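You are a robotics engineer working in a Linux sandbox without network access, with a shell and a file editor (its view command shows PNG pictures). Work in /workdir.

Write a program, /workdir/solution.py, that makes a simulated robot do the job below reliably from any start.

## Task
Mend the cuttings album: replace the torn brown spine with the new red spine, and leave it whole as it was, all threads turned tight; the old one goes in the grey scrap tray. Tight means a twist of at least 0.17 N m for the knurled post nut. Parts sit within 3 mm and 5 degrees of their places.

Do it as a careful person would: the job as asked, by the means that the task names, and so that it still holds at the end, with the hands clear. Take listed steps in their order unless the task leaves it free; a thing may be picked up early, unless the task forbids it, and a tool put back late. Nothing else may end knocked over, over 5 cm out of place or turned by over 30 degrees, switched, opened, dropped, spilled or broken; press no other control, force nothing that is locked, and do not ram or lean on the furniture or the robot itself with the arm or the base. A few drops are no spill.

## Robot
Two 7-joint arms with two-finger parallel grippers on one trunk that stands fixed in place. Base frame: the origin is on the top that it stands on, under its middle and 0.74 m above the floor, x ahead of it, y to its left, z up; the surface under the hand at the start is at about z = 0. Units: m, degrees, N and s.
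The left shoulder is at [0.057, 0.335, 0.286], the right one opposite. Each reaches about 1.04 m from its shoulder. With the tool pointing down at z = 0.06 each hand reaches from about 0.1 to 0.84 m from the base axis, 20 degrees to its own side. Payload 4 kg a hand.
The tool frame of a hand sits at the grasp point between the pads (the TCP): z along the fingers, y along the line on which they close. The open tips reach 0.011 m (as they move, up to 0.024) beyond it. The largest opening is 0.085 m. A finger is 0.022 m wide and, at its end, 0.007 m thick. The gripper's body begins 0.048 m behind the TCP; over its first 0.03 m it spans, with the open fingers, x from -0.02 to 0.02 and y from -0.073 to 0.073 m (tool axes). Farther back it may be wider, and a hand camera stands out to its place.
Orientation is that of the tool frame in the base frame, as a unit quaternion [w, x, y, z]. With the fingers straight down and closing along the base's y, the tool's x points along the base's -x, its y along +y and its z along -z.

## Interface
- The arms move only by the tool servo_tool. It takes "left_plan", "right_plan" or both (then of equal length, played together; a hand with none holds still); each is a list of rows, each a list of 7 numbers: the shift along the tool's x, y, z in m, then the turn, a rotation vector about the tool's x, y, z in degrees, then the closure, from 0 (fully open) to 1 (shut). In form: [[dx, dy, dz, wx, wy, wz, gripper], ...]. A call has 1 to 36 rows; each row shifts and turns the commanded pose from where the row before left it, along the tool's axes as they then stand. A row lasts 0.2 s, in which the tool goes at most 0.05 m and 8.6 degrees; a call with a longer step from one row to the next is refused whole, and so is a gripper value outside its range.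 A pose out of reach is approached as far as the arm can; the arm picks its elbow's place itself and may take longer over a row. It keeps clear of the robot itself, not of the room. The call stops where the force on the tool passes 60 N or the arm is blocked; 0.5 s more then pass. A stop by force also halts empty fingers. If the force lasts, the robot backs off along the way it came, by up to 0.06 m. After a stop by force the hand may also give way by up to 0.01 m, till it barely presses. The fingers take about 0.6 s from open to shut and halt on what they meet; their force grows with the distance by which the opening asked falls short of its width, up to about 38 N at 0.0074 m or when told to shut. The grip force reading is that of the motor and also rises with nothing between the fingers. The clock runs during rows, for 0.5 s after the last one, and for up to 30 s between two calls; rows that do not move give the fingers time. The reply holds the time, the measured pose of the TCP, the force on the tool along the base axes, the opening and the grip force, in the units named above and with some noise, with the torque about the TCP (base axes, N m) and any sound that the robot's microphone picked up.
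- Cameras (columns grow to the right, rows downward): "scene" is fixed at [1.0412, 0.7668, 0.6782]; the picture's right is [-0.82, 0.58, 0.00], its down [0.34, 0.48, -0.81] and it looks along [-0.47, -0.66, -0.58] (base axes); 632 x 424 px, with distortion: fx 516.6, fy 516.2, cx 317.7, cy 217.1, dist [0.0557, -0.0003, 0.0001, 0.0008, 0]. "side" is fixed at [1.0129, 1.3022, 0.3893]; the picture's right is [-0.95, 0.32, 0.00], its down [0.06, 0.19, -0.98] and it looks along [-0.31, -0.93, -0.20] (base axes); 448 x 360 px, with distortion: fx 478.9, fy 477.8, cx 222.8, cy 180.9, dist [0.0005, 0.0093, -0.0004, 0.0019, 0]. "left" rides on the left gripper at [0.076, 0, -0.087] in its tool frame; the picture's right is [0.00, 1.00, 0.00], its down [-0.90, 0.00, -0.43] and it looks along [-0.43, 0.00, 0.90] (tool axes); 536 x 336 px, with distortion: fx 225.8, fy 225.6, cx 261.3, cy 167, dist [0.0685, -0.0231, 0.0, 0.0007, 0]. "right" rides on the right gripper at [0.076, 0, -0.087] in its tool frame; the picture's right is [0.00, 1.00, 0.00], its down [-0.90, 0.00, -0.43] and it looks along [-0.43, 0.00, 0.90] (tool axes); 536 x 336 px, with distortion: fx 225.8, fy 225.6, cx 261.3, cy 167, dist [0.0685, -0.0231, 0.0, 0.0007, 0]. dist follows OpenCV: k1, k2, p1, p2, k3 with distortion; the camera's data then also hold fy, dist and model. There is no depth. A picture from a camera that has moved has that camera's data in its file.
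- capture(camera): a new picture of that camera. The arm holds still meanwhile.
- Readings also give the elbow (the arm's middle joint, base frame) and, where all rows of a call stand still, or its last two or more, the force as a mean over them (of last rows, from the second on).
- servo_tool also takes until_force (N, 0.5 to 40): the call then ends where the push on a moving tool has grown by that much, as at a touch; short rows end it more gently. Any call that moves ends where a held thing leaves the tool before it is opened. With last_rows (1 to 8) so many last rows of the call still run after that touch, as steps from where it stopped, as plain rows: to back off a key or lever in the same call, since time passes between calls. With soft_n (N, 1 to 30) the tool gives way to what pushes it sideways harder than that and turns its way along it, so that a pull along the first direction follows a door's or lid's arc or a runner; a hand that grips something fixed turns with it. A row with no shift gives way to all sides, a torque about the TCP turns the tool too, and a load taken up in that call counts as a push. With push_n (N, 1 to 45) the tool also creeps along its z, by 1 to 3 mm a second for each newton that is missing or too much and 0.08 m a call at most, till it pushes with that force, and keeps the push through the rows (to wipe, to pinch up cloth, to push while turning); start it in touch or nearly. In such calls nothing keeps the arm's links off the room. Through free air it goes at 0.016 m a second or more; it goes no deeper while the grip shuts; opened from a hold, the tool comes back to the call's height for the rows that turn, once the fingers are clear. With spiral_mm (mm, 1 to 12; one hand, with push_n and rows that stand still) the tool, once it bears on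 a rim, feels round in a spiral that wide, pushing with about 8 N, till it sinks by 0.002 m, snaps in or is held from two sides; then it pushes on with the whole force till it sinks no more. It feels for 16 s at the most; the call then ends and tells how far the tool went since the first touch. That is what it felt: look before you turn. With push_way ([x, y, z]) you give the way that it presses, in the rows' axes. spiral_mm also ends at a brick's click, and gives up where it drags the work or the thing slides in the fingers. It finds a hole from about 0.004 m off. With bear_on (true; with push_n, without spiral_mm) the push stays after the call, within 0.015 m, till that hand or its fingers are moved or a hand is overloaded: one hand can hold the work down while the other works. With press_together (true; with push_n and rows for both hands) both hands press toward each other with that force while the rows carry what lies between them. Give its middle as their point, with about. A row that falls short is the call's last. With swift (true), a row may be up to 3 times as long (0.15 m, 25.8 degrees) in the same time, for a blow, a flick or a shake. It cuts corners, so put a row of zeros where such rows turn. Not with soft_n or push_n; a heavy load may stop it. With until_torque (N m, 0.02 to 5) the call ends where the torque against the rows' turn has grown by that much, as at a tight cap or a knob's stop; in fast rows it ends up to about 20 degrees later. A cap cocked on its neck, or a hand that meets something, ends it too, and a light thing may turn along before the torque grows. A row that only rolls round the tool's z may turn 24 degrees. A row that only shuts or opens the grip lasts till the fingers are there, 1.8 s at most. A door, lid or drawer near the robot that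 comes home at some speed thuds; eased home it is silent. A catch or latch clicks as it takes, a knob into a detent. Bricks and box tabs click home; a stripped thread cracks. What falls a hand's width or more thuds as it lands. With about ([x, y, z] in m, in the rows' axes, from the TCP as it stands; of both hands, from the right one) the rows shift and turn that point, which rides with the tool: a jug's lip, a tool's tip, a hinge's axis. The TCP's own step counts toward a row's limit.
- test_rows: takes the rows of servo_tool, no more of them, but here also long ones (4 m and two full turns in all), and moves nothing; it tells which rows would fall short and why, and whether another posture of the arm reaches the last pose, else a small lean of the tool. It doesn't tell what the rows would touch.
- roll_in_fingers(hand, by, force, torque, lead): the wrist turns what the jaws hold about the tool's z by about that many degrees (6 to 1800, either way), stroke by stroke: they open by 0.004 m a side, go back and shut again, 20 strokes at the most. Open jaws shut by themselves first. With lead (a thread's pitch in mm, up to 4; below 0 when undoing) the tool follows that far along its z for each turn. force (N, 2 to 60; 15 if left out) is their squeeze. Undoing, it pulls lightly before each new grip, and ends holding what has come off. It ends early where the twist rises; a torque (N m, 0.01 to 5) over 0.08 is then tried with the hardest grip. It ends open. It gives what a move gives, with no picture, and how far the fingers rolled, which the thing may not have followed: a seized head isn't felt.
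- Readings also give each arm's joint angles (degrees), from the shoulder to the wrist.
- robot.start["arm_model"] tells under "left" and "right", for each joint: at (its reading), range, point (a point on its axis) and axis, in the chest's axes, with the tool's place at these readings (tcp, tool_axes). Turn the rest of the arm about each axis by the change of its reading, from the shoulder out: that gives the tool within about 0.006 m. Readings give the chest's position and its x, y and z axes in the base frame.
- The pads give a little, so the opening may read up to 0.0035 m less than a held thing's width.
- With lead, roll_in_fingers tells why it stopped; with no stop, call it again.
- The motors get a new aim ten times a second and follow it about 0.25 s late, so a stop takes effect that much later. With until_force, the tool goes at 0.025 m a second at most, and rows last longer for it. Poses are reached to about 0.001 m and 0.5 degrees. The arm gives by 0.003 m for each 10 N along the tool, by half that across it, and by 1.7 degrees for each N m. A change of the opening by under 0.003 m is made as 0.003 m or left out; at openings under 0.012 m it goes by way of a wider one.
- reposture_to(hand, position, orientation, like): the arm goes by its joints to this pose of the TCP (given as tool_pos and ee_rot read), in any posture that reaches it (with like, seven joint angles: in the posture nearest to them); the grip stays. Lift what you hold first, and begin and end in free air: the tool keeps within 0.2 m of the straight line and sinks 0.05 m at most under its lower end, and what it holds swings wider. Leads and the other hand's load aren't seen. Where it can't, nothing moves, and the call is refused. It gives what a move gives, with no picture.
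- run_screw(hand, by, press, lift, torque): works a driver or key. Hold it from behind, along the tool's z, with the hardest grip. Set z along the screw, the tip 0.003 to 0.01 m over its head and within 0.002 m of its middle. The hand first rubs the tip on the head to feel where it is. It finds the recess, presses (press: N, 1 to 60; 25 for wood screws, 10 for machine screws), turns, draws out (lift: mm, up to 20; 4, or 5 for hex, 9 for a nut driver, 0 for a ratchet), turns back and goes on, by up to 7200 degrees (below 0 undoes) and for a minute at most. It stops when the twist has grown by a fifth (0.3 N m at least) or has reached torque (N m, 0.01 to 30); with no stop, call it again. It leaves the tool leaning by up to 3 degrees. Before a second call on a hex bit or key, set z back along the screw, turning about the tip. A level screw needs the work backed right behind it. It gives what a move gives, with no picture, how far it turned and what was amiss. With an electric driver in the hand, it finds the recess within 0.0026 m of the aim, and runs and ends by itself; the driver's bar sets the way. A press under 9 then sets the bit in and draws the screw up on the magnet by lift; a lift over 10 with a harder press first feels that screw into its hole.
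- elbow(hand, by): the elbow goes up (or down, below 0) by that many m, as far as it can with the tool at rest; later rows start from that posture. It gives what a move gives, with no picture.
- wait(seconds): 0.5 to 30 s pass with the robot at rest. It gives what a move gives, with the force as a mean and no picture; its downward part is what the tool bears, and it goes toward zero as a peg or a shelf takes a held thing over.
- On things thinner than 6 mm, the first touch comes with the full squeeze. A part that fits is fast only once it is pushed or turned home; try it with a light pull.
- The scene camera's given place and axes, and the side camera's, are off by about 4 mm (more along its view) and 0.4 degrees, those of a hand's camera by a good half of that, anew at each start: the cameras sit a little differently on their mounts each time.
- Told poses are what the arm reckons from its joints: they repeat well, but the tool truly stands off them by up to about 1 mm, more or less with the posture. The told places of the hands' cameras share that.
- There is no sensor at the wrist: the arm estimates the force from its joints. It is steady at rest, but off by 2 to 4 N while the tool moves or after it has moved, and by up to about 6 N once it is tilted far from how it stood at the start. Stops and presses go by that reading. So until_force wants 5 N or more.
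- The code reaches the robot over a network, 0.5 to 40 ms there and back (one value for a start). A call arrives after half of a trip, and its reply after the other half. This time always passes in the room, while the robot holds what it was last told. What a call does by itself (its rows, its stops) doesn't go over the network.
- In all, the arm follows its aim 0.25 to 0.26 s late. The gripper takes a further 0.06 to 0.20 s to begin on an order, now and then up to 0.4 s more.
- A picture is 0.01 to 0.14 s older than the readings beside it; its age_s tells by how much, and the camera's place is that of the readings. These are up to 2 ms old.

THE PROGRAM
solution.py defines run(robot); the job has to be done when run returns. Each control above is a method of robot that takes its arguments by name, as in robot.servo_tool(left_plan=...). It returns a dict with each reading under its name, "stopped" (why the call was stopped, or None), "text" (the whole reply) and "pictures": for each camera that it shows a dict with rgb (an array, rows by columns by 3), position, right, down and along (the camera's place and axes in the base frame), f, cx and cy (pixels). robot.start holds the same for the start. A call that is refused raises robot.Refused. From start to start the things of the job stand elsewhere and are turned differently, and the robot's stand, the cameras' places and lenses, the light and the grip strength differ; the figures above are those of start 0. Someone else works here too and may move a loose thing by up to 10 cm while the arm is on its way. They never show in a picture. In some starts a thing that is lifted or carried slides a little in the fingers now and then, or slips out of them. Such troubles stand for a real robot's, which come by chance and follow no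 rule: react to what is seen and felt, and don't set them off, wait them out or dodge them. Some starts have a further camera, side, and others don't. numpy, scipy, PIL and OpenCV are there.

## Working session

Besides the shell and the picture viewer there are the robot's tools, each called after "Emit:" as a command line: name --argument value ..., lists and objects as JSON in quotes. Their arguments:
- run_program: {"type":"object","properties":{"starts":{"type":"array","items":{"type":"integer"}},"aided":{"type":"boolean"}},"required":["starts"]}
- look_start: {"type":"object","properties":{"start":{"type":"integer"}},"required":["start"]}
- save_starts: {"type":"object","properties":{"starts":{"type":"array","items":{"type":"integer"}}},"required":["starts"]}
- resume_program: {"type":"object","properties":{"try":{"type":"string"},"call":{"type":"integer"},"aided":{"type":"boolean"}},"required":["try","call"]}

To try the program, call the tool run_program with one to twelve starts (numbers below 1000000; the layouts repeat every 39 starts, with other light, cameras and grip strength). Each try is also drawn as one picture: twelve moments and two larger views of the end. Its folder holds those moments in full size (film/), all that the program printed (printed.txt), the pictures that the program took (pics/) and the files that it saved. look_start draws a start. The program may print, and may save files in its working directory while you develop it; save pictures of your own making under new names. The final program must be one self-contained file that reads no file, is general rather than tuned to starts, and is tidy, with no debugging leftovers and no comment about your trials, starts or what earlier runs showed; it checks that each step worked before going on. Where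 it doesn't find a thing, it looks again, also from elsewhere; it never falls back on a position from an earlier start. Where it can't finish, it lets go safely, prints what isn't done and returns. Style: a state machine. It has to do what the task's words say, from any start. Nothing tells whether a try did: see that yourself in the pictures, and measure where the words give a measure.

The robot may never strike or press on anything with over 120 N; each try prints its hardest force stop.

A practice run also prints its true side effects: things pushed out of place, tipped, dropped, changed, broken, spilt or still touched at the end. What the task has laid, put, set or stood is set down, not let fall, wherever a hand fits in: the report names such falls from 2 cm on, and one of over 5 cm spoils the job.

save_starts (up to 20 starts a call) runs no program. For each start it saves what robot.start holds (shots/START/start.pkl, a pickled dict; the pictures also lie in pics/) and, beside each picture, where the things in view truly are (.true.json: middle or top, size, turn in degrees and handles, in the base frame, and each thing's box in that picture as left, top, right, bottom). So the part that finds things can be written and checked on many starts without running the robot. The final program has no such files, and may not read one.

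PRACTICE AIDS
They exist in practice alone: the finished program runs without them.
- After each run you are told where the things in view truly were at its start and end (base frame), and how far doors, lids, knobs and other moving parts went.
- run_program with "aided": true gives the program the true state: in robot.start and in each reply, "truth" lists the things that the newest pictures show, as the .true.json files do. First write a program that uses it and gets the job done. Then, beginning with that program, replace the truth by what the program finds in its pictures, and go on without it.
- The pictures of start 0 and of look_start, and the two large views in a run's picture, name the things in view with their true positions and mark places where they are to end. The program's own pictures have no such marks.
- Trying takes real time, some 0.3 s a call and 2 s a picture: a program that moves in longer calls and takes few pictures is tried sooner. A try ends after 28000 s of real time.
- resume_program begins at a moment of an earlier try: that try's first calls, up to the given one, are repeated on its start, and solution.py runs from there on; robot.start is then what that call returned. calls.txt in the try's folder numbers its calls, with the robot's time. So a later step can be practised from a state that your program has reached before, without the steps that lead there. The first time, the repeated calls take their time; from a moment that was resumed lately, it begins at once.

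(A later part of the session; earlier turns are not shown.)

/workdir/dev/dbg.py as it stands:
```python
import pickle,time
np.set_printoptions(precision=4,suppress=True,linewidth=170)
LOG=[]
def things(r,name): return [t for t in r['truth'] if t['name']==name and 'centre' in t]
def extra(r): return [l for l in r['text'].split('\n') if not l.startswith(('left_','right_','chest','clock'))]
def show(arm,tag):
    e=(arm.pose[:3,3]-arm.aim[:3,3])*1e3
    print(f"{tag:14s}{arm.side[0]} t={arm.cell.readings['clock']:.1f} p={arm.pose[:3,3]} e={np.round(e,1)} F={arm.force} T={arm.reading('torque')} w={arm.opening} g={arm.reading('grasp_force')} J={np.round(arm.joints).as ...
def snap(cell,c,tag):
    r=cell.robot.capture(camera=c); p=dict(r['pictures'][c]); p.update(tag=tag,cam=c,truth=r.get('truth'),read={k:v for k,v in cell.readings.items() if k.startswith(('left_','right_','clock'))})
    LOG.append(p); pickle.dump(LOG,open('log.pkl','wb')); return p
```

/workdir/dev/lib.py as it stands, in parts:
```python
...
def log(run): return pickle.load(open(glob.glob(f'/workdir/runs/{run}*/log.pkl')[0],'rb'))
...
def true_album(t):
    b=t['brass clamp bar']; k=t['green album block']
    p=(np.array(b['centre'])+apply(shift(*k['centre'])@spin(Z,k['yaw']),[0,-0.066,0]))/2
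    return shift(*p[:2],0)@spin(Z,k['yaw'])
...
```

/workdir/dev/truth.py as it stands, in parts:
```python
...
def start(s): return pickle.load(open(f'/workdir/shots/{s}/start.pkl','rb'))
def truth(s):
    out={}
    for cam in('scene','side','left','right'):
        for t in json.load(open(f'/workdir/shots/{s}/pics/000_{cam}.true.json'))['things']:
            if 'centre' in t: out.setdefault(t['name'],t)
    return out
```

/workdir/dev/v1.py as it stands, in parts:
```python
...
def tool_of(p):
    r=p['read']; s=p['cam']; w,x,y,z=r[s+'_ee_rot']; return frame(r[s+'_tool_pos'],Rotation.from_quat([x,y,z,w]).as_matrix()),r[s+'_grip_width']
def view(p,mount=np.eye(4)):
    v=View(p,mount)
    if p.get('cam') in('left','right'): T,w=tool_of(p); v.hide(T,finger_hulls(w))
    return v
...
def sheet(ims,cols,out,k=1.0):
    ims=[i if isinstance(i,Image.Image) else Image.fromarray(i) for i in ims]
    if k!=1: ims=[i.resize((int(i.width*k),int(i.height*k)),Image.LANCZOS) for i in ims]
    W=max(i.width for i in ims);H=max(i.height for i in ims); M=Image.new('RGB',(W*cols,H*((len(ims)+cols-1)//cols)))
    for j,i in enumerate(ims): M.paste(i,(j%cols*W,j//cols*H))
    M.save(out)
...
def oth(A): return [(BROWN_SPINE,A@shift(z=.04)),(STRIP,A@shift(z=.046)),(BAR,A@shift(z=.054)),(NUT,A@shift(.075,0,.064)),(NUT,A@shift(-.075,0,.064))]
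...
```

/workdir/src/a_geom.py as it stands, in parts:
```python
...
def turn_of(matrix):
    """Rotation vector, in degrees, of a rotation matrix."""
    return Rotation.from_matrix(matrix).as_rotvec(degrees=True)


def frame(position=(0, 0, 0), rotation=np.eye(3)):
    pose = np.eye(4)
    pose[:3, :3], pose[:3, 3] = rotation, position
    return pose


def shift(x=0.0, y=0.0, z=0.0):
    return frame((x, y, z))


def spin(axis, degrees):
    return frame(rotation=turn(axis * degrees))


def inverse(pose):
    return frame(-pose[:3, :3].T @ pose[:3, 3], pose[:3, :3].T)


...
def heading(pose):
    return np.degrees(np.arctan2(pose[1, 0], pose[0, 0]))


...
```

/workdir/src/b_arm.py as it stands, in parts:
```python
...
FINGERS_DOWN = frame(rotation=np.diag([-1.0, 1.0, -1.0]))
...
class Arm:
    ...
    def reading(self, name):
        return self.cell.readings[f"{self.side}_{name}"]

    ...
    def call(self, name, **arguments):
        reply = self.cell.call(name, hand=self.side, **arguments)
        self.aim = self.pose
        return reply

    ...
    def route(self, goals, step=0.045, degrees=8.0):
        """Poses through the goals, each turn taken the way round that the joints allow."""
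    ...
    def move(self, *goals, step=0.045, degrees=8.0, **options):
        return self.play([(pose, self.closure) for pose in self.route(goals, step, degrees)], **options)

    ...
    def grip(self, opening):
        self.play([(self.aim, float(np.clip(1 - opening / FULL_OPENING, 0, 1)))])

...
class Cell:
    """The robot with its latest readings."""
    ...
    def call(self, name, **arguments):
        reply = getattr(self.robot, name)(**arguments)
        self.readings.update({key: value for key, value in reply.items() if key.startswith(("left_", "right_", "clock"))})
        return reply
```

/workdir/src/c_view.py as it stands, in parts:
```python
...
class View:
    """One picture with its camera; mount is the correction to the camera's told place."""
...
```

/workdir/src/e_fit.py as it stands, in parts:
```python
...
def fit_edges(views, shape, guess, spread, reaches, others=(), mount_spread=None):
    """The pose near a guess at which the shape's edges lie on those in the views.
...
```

View /workdir/tmp/a.png

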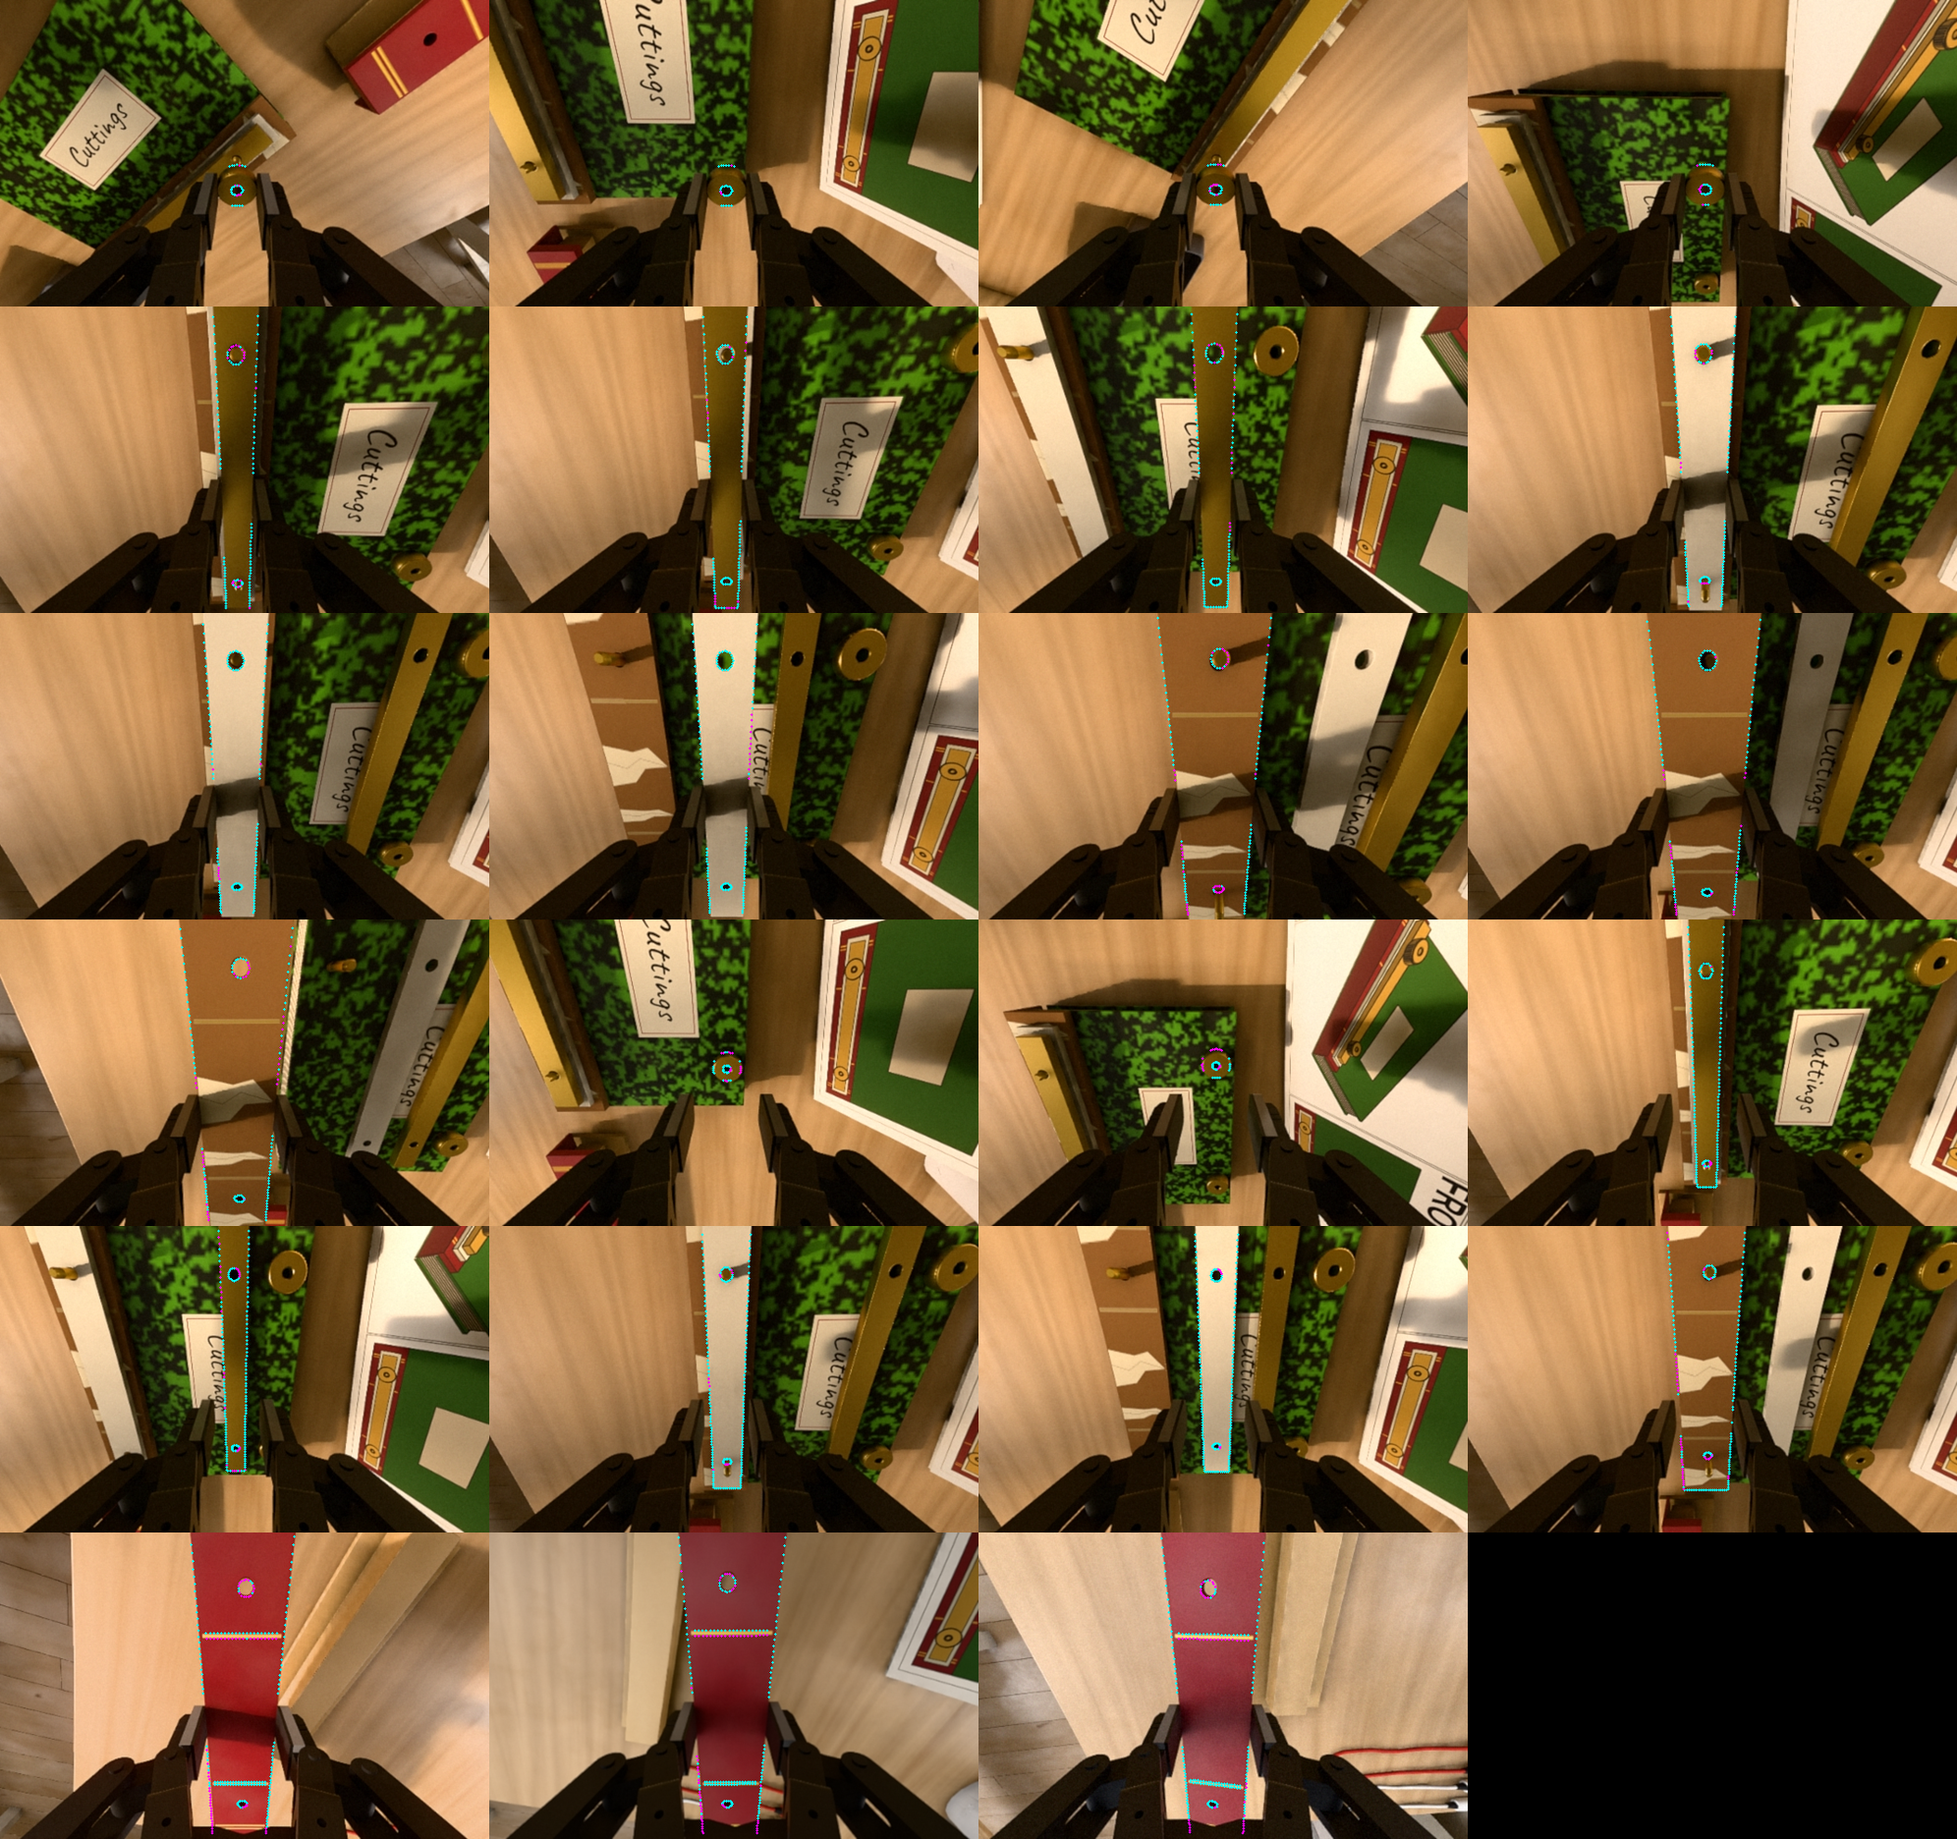

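```bash
cd /workdir && cat > dev/cal3.py <<'EOF'
exec(open('/workdir/dev/v1.py').read())
for s in (5,9,16,19,29,35,36,33):
    L=log(f'010_start{s}/../010_start{s}'); A0=true_album(truth(s)); st=start(s)
    for cam in('left','right'):
        P=[p for p in L if p['cam']==cam and p['tag']=='cal']
        T=[tool_of(p)[0] for p in P]; C=[View(p).told for p in P]
        Mx=np.vstack([np.c_[t[:3,:3],np.eye(3)] for t in T]); y=np.concatenate([c[:3,3]-t[:3,3] for t,c in zip(T,C)])
        Mx=Mx[:,:5]; q=np.linalg.lstsq(Mx,y,rcond=None)[0]; res=(y-Mx@q).reshape(-1,3)
        N=frame(q[:3],(inverse(T[0])@C[0])[:3,:3]); out=[]
        p0=dict(st['pictures'][cam],cam=cam,read=st); n0=(inverse(tool_of(p0)[0])@View(p0).told)[:3,3]
        for mode in(0,1):
            V=[view(p) for p in P]
            if mode:
                for v,t in zip(V,T): v.told=t@N
            A=fit_edges(V,ALBUM,A0,[.01,.01,0,0,0,3],[12,8,4,3,2,2],oth(A0),[.003,.003,.004,.3,.3,.3])
            E=np.array([(inverse(A)@fit_edges([v],ALBUM,A,[.003,.003,0,0,0,1],[3,2,2],oth(A))) for v in V])
            out+=['sd',np.round(E[:,:2,3].std(0)*1e3,2),'err',np.round((A[:2,3]-A0[:2,3])*1e3,1)]
        print(s,cam[0],np.round(q*1e3,1),'res',np.round(res.std(0)*1e3,2),*out)
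EOF
python3 dev/cal3.py; python3 -c "
import pickle;L=pickle.load(open('/workdir/runs/010_start5/log.pkl','rb'));print({k:v for k,v in L[0].items() if k not in('rgb','truth','read')});print(L[0]['read'])"
```

```text
5 l [ 75.7   0.1 -86.   -1.2  -1. ] res [0.2  0.13 0.11] sd [0.17 0.19] err [-1.4 -1.3] sd [0.18 0.14] err [-0.5 -0.3]
5 r [ 75.7  -0.  -86.8  -0.5   0.3] res [0.14 0.16 0.19] sd [0.34 0.17] err [-0.2  0.9] sd [0.24 0.13] err [-0.   0.6]
9 l [ 75.7   0.1 -86.1   1.   -1.2] res [0.09 0.12 0.16] sd [0.21 0.1 ] err [ 1.4 -1.3] sd [0.19 0.13] err [ 0.3 -0.1]
9 r [ 75.7  -0.1 -86.9  -0.2  -0.5] res [0.16 0.17 0.12] sd [0.17 0.2 ] err [ 0.  -0.5] sd [0.18 0.18] err [ 0.1 -0.1]
16 l [ 75.7   0.1 -86.3  -1.2   0.3] res [0.14 0.14 0.08] sd [0.17 0.14] err [-1.2 -0.7] sd [0.12 0.15] err [ 0.2 -0.7]
16 r [ 75.6   0.  -86.8  -0.1   0.5] res [0.18 0.13 0.08] sd [0.18 0.19] err [-0.  -0.3] sd [0.22 0.2 ] err [ 0.2 -0.7]
19 l [ 75.7  -0.  -86.3  -0.7   0.9] res [0.14 0.15 0.23] sd [0.12 0.11] err [-0.7  1.3] sd [0.13 0.16] err [-0.   0.2]
19 r [ 75.8  -0.  -86.9   0.2   0.3] res [0.18 0.09 0.24] sd [0.16 0.13] err [0.3 0.7] sd [0.19 0.14] err [-0.  0.]
29 l [ 75.7   0.1 -86.1   0.5  -1.4] res [0.12 0.15 0.15] sd [0.14 0.13] err [ 1.5 -1.1] sd [0.19 0.14] err [0.8 0.2]
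29 r [ 75.7   0.  -86.9  -0.5  -0.4] res [0.18 0.16 0.21] sd [0.18 0.15] err [-0.4 -0.6] sd [0.18 0.12] err [-0.3 -0.3]
35 l [ 75.7  -0.1 -86.4   1.    0.4] res [0.21 0.16 0.23] sd [0.31 0.19] err [1.2 1.3] sd [0.32 0.14] err [0.  0.8]
35 r [ 75.7   0.1 -86.9   0.3  -0.3] res [0.19 0.18 0.18] sd [0.22 0.22] err [0.9 0.1] sd [0.14 0.1 ] err [0.3 0.3]
36 l [ 75.8   0.  -86.1   0.3   1.6] res [0.13 0.15 0.15] sd [0.21 0.15] err [-0.2  1.1] sd [0.2  0.12] err [-0.4 -0.2]
36 r [ 75.7  -0.  -86.9   0.6  -0. ] res [0.18 0.13 0.19] sd [0.2  0.21] err [ 0.4 -0.4] sd [0.17 0.25] err [-0.1 -0.2]
33 l [ 75.6   0.  -86.    1.7  -0.2] res [0.17 0.2  0.13] sd [0.32 0.38] err [ 1.5 -1. ] sd [0.3  0.38] err [ 0.2 -0.6]
33 r [ 75.7   0.  -86.8  -0.1  -0.6] res [0.18 0.16 0.18] sd [0.25 0.18] err [-0.2 -1. ] sd [0.27 0.23] err [ 0.3 -0.1]
{'position': array([0.4581, 0.1796, 0.2564]), 'right': array([0.2734, 0.9619, 0.002 ]), 'down': array([ 0.8678, -0.2475,  0.4308]), 'along': array([ 0.4149, -0.116 , -0.9025]), 'f': 225.8, 'cx': 261.3, 'cy': 167.0, 'fy': 225.6, 'dist': array([ 0.0685, -0.0231,  0.    ,  0.0007,  0.    ]), 'model': 'radial', 'age_s': 0.032, 'tag': 'cal', 'cam': 'left'}
{'clock': 27.1, 'left_tool_pos': [0.5321, 0.1601, 0.1704], 'left_ee_rot': [0.0, 0.138, 0.99, 0.001], 'left_contact_force': [-1.6, -0.2, 1.5], 'left_torque': [-0.19, -0.2, 0.04], 'left_grip_width': 0.0853, 'left_grasp_force': 0.0, 'left_joint angles': [7.6, 35.0, -19.8, 86.4, 12.9, 60.9, 165.5], 'left_elbow': [0.298, 0.3039, 0.6319], 'right_tool_pos': [0.4191, -0.4203, 0.2996], 'right_ee_rot': [0.0, -0.001, 1.0, 0.0], 'right_contact_force': [1.6, 0.2, -1.3], 'right_torque': [-0.12, 0.08, 0.1], 'right_grip_width': 0.0853, 'right_grasp_force': 0.0, 'right_joint angles': [23.1, 11.1, 45.4, 98.6, -8.1, 73.8, -155.9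], 'right_elbow': [0.141, -0.303, 0.6981]}
```

```bash
cd /workdir && python3 - <<'EOF'
exec(open('/workdir/dev/v1.py').read())
ims=[]
for s in(22,25):
    st=start(s)
    for c in('scene','left','right'): ims.append(st['pictures'][c]['rgb'])
    print(s,list(st['pictures']),st['left_tool_pos'],st['right_tool_pos'],st['left_joint angles'],st['right_joint angles'],st['pictures']['scene']['position'],{k:v['centre'] for k,v in truth(s).items()})
ims+=[start(s)['pictures']['side']['rgb'] for s in (22,25,0) if 'side' in start(s)['pictures']]
sheet(ims,3,'tmp/a.png',1.0)
print(start(0)['arm_model']['left']['range'])
EOF
```

```text
22 ['scene', 'right', 'left', 'side'] [0.5197, 0.4647, 0.2541] [0.3761, 0.0126, 0.2572] [18.4, 33.6, 58.7, 84.9, -29.0, 77.7, -137.7] [45.3, 23.9, -2.9, 85.5, 1.3, 70.7, 131.7] [-0.9425  0.4961  1.3125] {'green album block': [0.316, 0.125, 0.03], 'new red spine': [-0.046, 0.223, 0.023], 'packing strip': [0.3, 0.189, 0.043], 'brass clamp bar': [0.3, 0.189, 0.05], 'knurled post nut': [0.372, 0.208, 0.059], 'torn brown spine': [0.299, 0.191, 0.023], 'album leaflet': [0.406, -0.171, 0.133], 'grey scrap tray': [0.676, 0.177, 0.015], 'spine rest': [0.034, 0.174, 0.018]}
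25 ['scene', 'right', 'left', 'side'] [0.3965, 0.3718, 0.2906] [0.3739, 0.0419, 0.2536] [-129.8, -43.2, -72.3, 102.2, -40.7, 92.8, -119.0] [49.1, 26.6, -0.9, 81.8, 0.4, 71.5, 130.0] [1.234  0.4328 1.1328] {'green album block': [0.317, 0.139, 0.03], 'new red spine': [0.009, 0.143, 0.026], 'packing strip': [0.335, 0.203, 0.043], 'brass clamp bar': [0.335, 0.203, 0.05], 'knurled post nut': [0.407, 0.182, 0.059], 'torn brown spine': [0.336, 0.204, 0.023], 'album leaflet': [0.427, -0.173, 0.133], 'grey scrap tray': [0.69, 0.194, 0.015], 'spine rest': [0.009, 0.142, 0.018]}
[[-175.0, 175.0], [-126.0, 126.0], [-175.0, 175.0], [2.0, 145.0], [-175.0, 175.0], [-117.0, 117.0], [-175.0, 175.0]]
```

View /workdir/tmp/a.png

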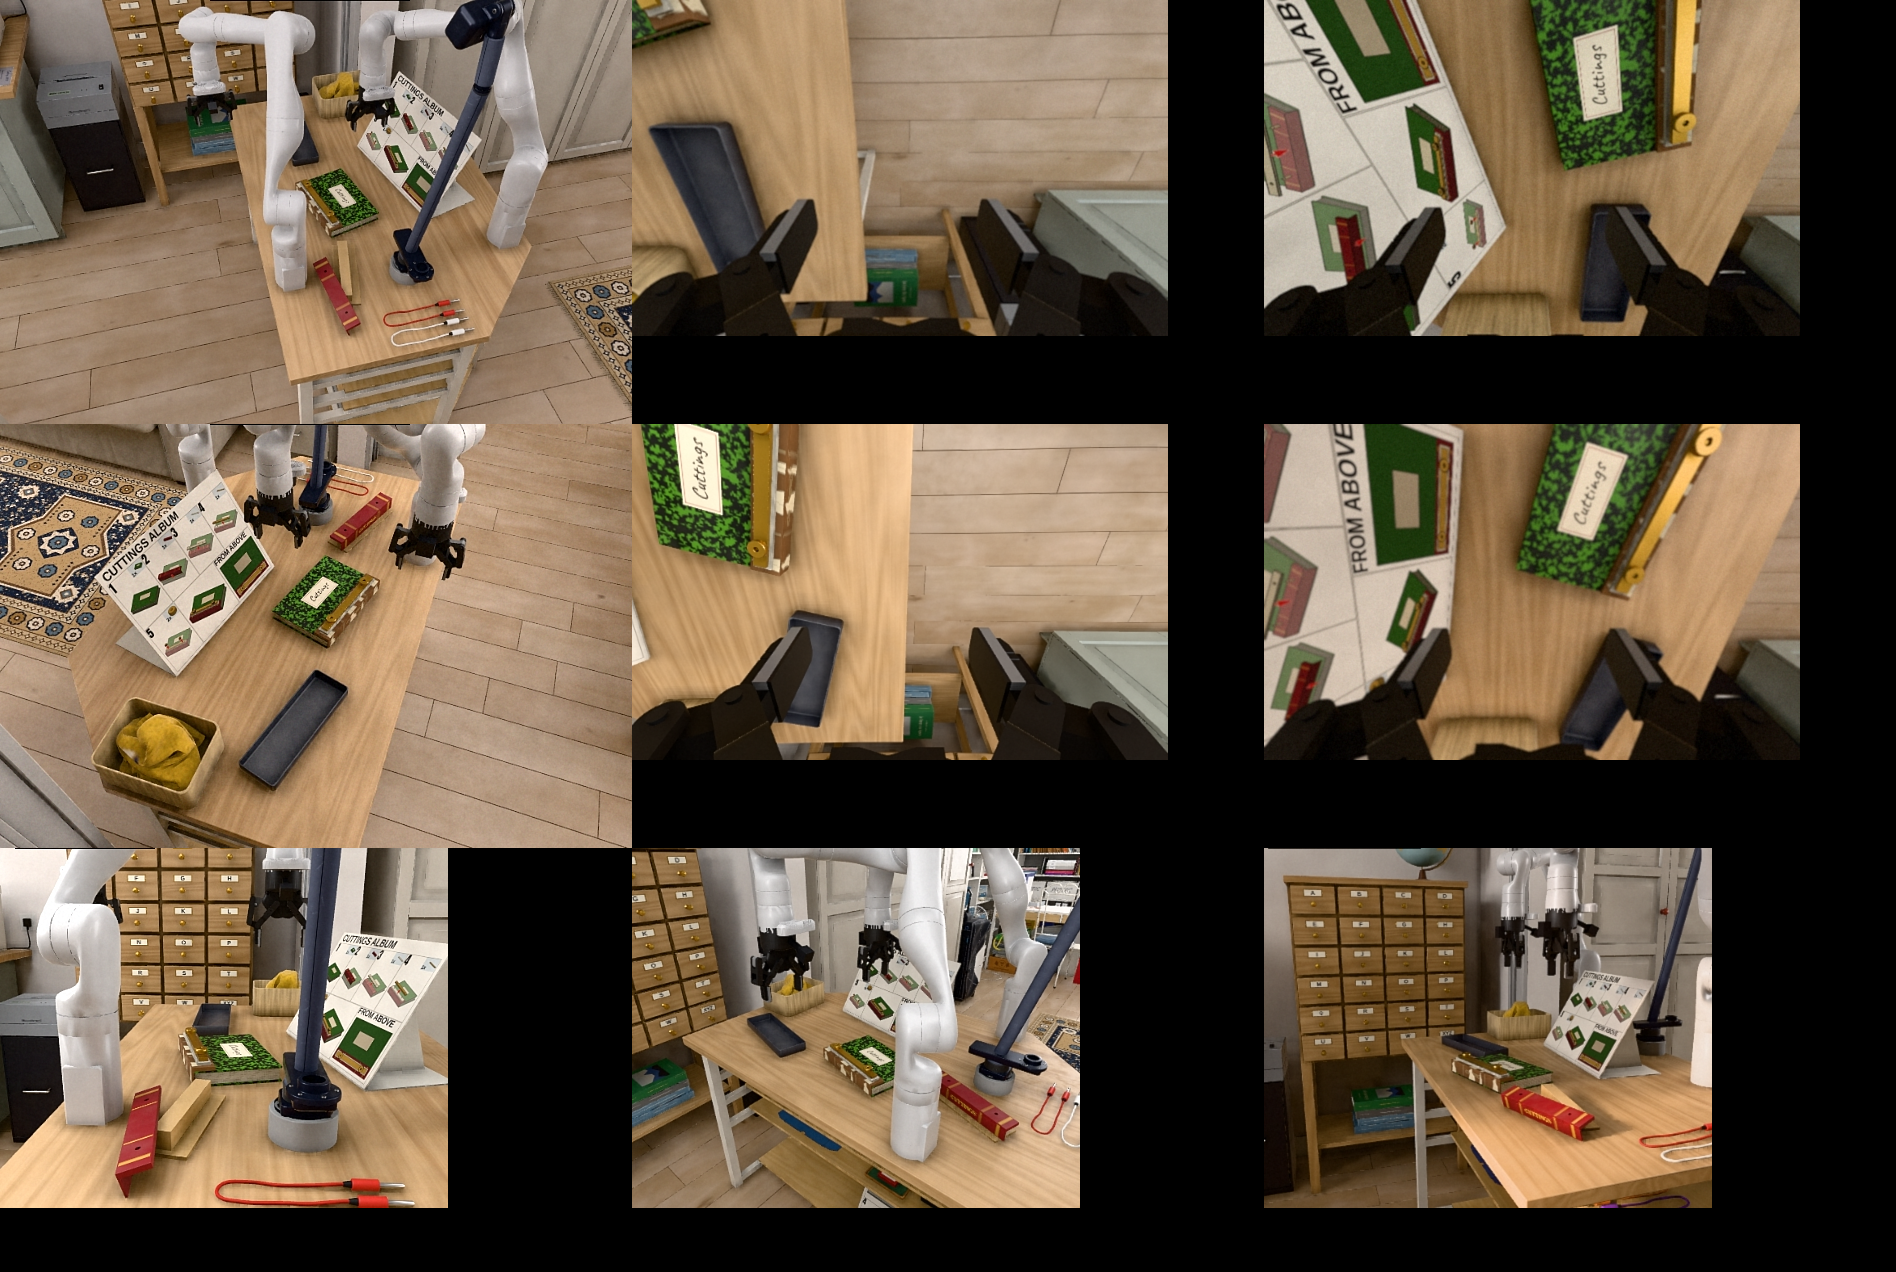

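```bash
cd /workdir && df -h . | tail -1; cat > dev/e9.py <<'EOF'
def run(robot):
    cell=Cell(robot); arm=cell.arms['right']; L=cell.arms['left']; ch=arm.chain
    s=things(robot.start,'new red spine')[0]; th=s['tilt'] if s['centre'][2]<0.015 else -s['tilt']
    S=shift(*s['centre'])@spin(Z,s['yaw'])@spin(X,-th)@shift(0,0.002,0.017)
    print(L.move(frame((0.42,0.48,0.32),L.aim[:3,:3])))
    def rows(poses):
        out=[];a=arm.aim
        for p in poses: c=inverse(a)@p; out.append([*c[:3,3],*turn_of(c[:3,:3]),0.0]); a=p
        return np.round(out,5).tolist()
    def go(g,tag):
        t=robot.test_rows(right_plan=rows(arm.route([g]))[:36]); print('  test:',t['text'][:330].replace('\n',' '))
        r=arm.move(g); print('  ->',r); show(arm,tag); print('  elbow',arm.reading('elbow'))
    G=min((S@shift(0,-0.002,0.015)@spin(Z,f)@FINGERS_DOWN for f in(0,180)),key=lambda g:g[0,0]*-1)
    flat=shift(*G[:2,3],0.17)@spin(Z,heading(G)+180)@FINGERS_DOWN
    go(shift(0.30,0.15,0.17)@spin(Z,heading(G)+180)@FINGERS_DOWN,'album'); arm.call('elbow',by=0.3); show(arm,'elbow')
    arm.grip(0.054)
    go(shift(0.5*(0.30-flat[0,3]),0,0)@flat,'half'); go(flat,'above'); snap(cell,'right','above'); snap(cell,'scene','above')
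    go(G@shift(z=-0.03),'hover'); snap(cell,'right','hover'); snap(cell,'scene','hover')
EOF
cat src/a_geom.py src/b_arm.py dev/dbg.py dev/e9.py > solution.py
```

```text
/dev/vda        252G  2.0G   80G   3% /
```

Emit:
run_program --starts '[22,25]' --aided true

```text
start 22: the program ran to its end; ended at 15 s after 15 calls; force stops 0; side effects: none; picture: runs/011_start22/film.png
truly, at the start (base frame, m): green album block middle [0.316, 0.125, 0.03], turned -166.0 degrees; new red spine middle [-0.046, 0.223, 0.023], turned -172.0 degrees; packing strip middle [0.3, 0.189, 0.043], turned -166.0 degrees; brass clamp bar middle [0.3, 0.189, 0.05], turned -166.0 degrees; knurled post nut middle [0.372, 0.208, 0.059], turned -166.0 degrees; knurled post nut middle [0.227, 0.171, 0.059], turned -166.0 degrees; torn brown spine middle [0.299, 0.191, 0.023], turned -166.0 degrees; grey scrap tray top [0.676, 0.177, 0.004], turned -179.0 degrees; album leaflet middle [0.406, -0.171, 0.133], turned -165.0 degrees; grey scrap tray middle [0.676, 0.177, 0.015], turned -179.0 degrees; spine rest middle [0.034, 0.174, 0.018], turned 168.0 degrees
truly, at the end (base frame, m): green album block middle [0.316, 0.125, 0.03], turned -166.0 degrees; new red spine middle [-0.046, 0.223, 0.023], turned -172.0 degrees; packing strip middle [0.3, 0.189, 0.043], turned -166.0 degrees; brass clamp bar middle [0.3, 0.189, 0.05], turned -166.0 degrees; knurled post nut middle [0.372, 0.208, 0.059], turned -166.0 degrees; knurled post nut middle [0.227, 0.171, 0.059], turned -166.0 degrees; torn brown spine middle [0.299, 0.191, 0.023], turned -166.0 degrees; grey scrap tray top [0.676, 0.177, 0.004], turned -179.0 degrees; spine rest middle [0.034,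 0.174, 0.018], turned 168.0 degrees; red patch lead middle [-0.149, 0.044, 0.003]; white patch lead middle [-0.21, 0.044, 0.003]; red patch plug middle [-0.133, -0.069, 0.007], turned 180.0 degrees; red patch plug middle [-0.167, -0.069, 0.007], turned 180.0 degrees
None
  test: every row is in reach
  -> None
album         r t=6.8 p=[0.3003 0.1502 0.1696] e=[ 0.3  0.2 -0.4] F=[ 1.5 -1.  -1.3] T=[0.4, 0.17, -0.08] w=0.0852 g=0.0 J=[ 83  40  35  80 -24  67 -37] sw=-22
  elbow [0.101, -0.057, 0.6041]
elbow         r t=8.4 p=[0.3005 0.1501 0.1693] e=[0. 0. 0.] F=[ 1.8 -1.1  0.1] T=[0.27, 0.24, -0.04] w=0.0852 g=0.1 J=[ 70  38  11  79  -8  64 -49] sw=-6
  test: right hand would fall short: row 5 (row 5: the arm would meet the other arm; short by 0.019 m and 0.0 degrees; no clear posture reaches the last pose from here; it does with the tool turned by [15.0, 2.0, 0.0] degrees about the base axes)
  -> the pose was not reached
half          r t=13.1 p=[0.1435 0.2245 0.1697] e=[0. 0. 0.] F=[ 2.5  0.2 -0.5] T=[0.08, 0.45, 0.02] w=0.0544 g=0.0 J=[ 69  43 -24  73  17  68 -85] sw=18
  elbow [0.168, -0.0671, 0.5961]
  test: right hand would fall short: row 1, 2, 3, 4, 5 (row 1: the arm would meet the other arm; short by 0.022 m and 0.0 degrees; no clear posture reaches the last pose from here; it does with the tool turned by [15.0, 2.0, 0.0] degrees about the base axes)
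  -> the pose was not reached
above         r t=13.8 p=[0.1265 0.225  0.1702] e=[0. 0. 0.] F=[ 2.7  0.7 -1. ] T=[0.01, 0.51, -0.13] w=0.0544 g=0.1 J=[ 71  43 -24  73  17  68 -87] sw=18
  elbow [0.1591, -0.0652, 0.5971]
  test: right hand would fall short: row 1, 2, 3, 4, 5 (row 1: the arm would meet the other arm; short by 0.039 m and 4.0 degrees; no clear posture reaches the last pose from here; it does with the tool turned by [12.0, -9.0, 3.0] degrees about the base axes)
  -> the pose was not reached
hover         r t=15.3 p=[0.1264 0.2253 0.1693] e=[0. 0. 0.] F=[ 2.4  0.4 -0.7] T=[0.06, 0.46, -0.11] w=0.0544 g=0.0 J=[ 71  43 -24  73  17  68 -87] sw=18
  elbow [0.1591, -0.0652, 0.5971]

start 25: the program ran to its end; ended at 13 s after 15 calls; force stops 0; side effects: none; picture: runs/011_start25/film.png
truly, at the start (base frame, m): green album block middle [0.317, 0.139, 0.03], turned 164.0 degrees; new red spine middle [0.009, 0.143, 0.026], turned 160.0 degrees; packing strip middle [0.335, 0.203, 0.043], turned 164.0 degrees; brass clamp bar middle [0.335, 0.203, 0.05], turned 164.0 degrees; knurled post nut middle [0.407, 0.182, 0.059], turned 164.0 degrees; knurled post nut middle [0.263, 0.223, 0.059], turned 164.0 degrees; torn brown spine middle [0.336, 0.204, 0.023], turned 164.0 degrees; grey scrap tray top [0.69, 0.194, 0.004], turned 165.0 degrees; album leaflet middle [0.427, -0.173, 0.133], turned 168.0 degrees; grey scrap tray middle [0.69, 0.194, 0.015], turned 165.0 degrees; spine rest middle [0.009, 0.142, 0.018], turned 160.0 degrees
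truly, at the end (base frame, m): green album block middle [0.317, 0.139, 0.03], turned 164.0 degrees; new red spine middle [0.009, 0.143, 0.026], turned 160.0 degrees; packing strip middle [0.335, 0.203, 0.043], turned 164.0 degrees; brass clamp bar middle [0.335, 0.203, 0.05], turned 164.0 degrees; knurled post nut middle [0.407, 0.182, 0.059], turned 164.0 degrees; knurled post nut middle [0.263, 0.223, 0.059], turned 164.0 degrees; torn brown spine middle [0.336, 0.204, 0.023], turned 164.0 degrees; grey scrap tray top [0.69, 0.194, 0.004], turned 165.0 degrees; spine rest middle [0.009, 0.142, 0.018], turned 160.0 degrees; red patch lead middle [-0.149, 0.044, 0.003]; white patch lead middle [-0.21, 0.044, 0.003]; red patch plug middle [-0.133, -0.069, 0.007], turned 180.0 degrees; red patch plug middle [-0.167, -0.069, 0.007], turned -180.0 degrees; white patch plug middle [-0.194, -0.069, 0.007], turned 180.0 degrees; white patch plug middle [-0.228, -0.069, 0.007], turned -180.0 degrees; label feeder middle [0.035, 0.119, -0.342], turned -180.0 degrees
None
  test: every row is in reach
  -> None
album         r t=7.1 p=[0.3    0.1502 0.1715] e=[0.  0.2 1.5] F=[ 2.8 -2.1 -0.7] T=[0.2, 0.33, 0.15] w=0.0853 g=0.1 J=[ 88  42  45  80 -30  70 -60] sw=-29
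  elbow [0.079, -0.0431, 0.593]
elbow         r t=8.9 p=[0.2999 0.1501 0.1716] e=[0. 0. 0.] F=[ 0.3 -1.7 -1.9] T=[0.09, 0.0, 0.12] w=0.0853 g=0.0 J=[ 71  37  13  79  -9  64 -77] sw=-7
  test: every row is in reach
  -> None
half          r t=11.1 p=[0.1544 0.1421 0.1696] e=[-0.1 -0.9 -0.4] F=[ 0.2 -0.8  0.7] T=[0.11, -0.01, 0.02] w=0.0545 g=0.0 J=[ 87  31  12  92  -7  58 -92] sw=-5
  elbow [0.0781, -0.114, 0.6469]
  test: every row is in reach
  -> None
above         r t=12.5 p=[0.0088 0.1417 0.1693] e=[-0.2 -1.3 -0.7] F=[ 2.9 -1.6  1.3] T=[0.15, 0.42, 0.17] w=0.0545 g=0.0 J=[ 103   30   10   93   -6   57 -111] sw=-4
  elbow [0.017, -0.1229, 0.6488]
  test: every row is in reach
  -> None
hover         r t=13.4 p=[0.0101 0.1423 0.0873] e=[ 1.1 -0.7 -0.7] F=[-0.5 -1.6  0.8] T=[0.25, -0.16, 0.06] w=0.0545 g=0.1 J=[ 102   37    9   99   -8   45 -109] sw=-4
  elbow [0.013, -0.0791, 0.6199]
```

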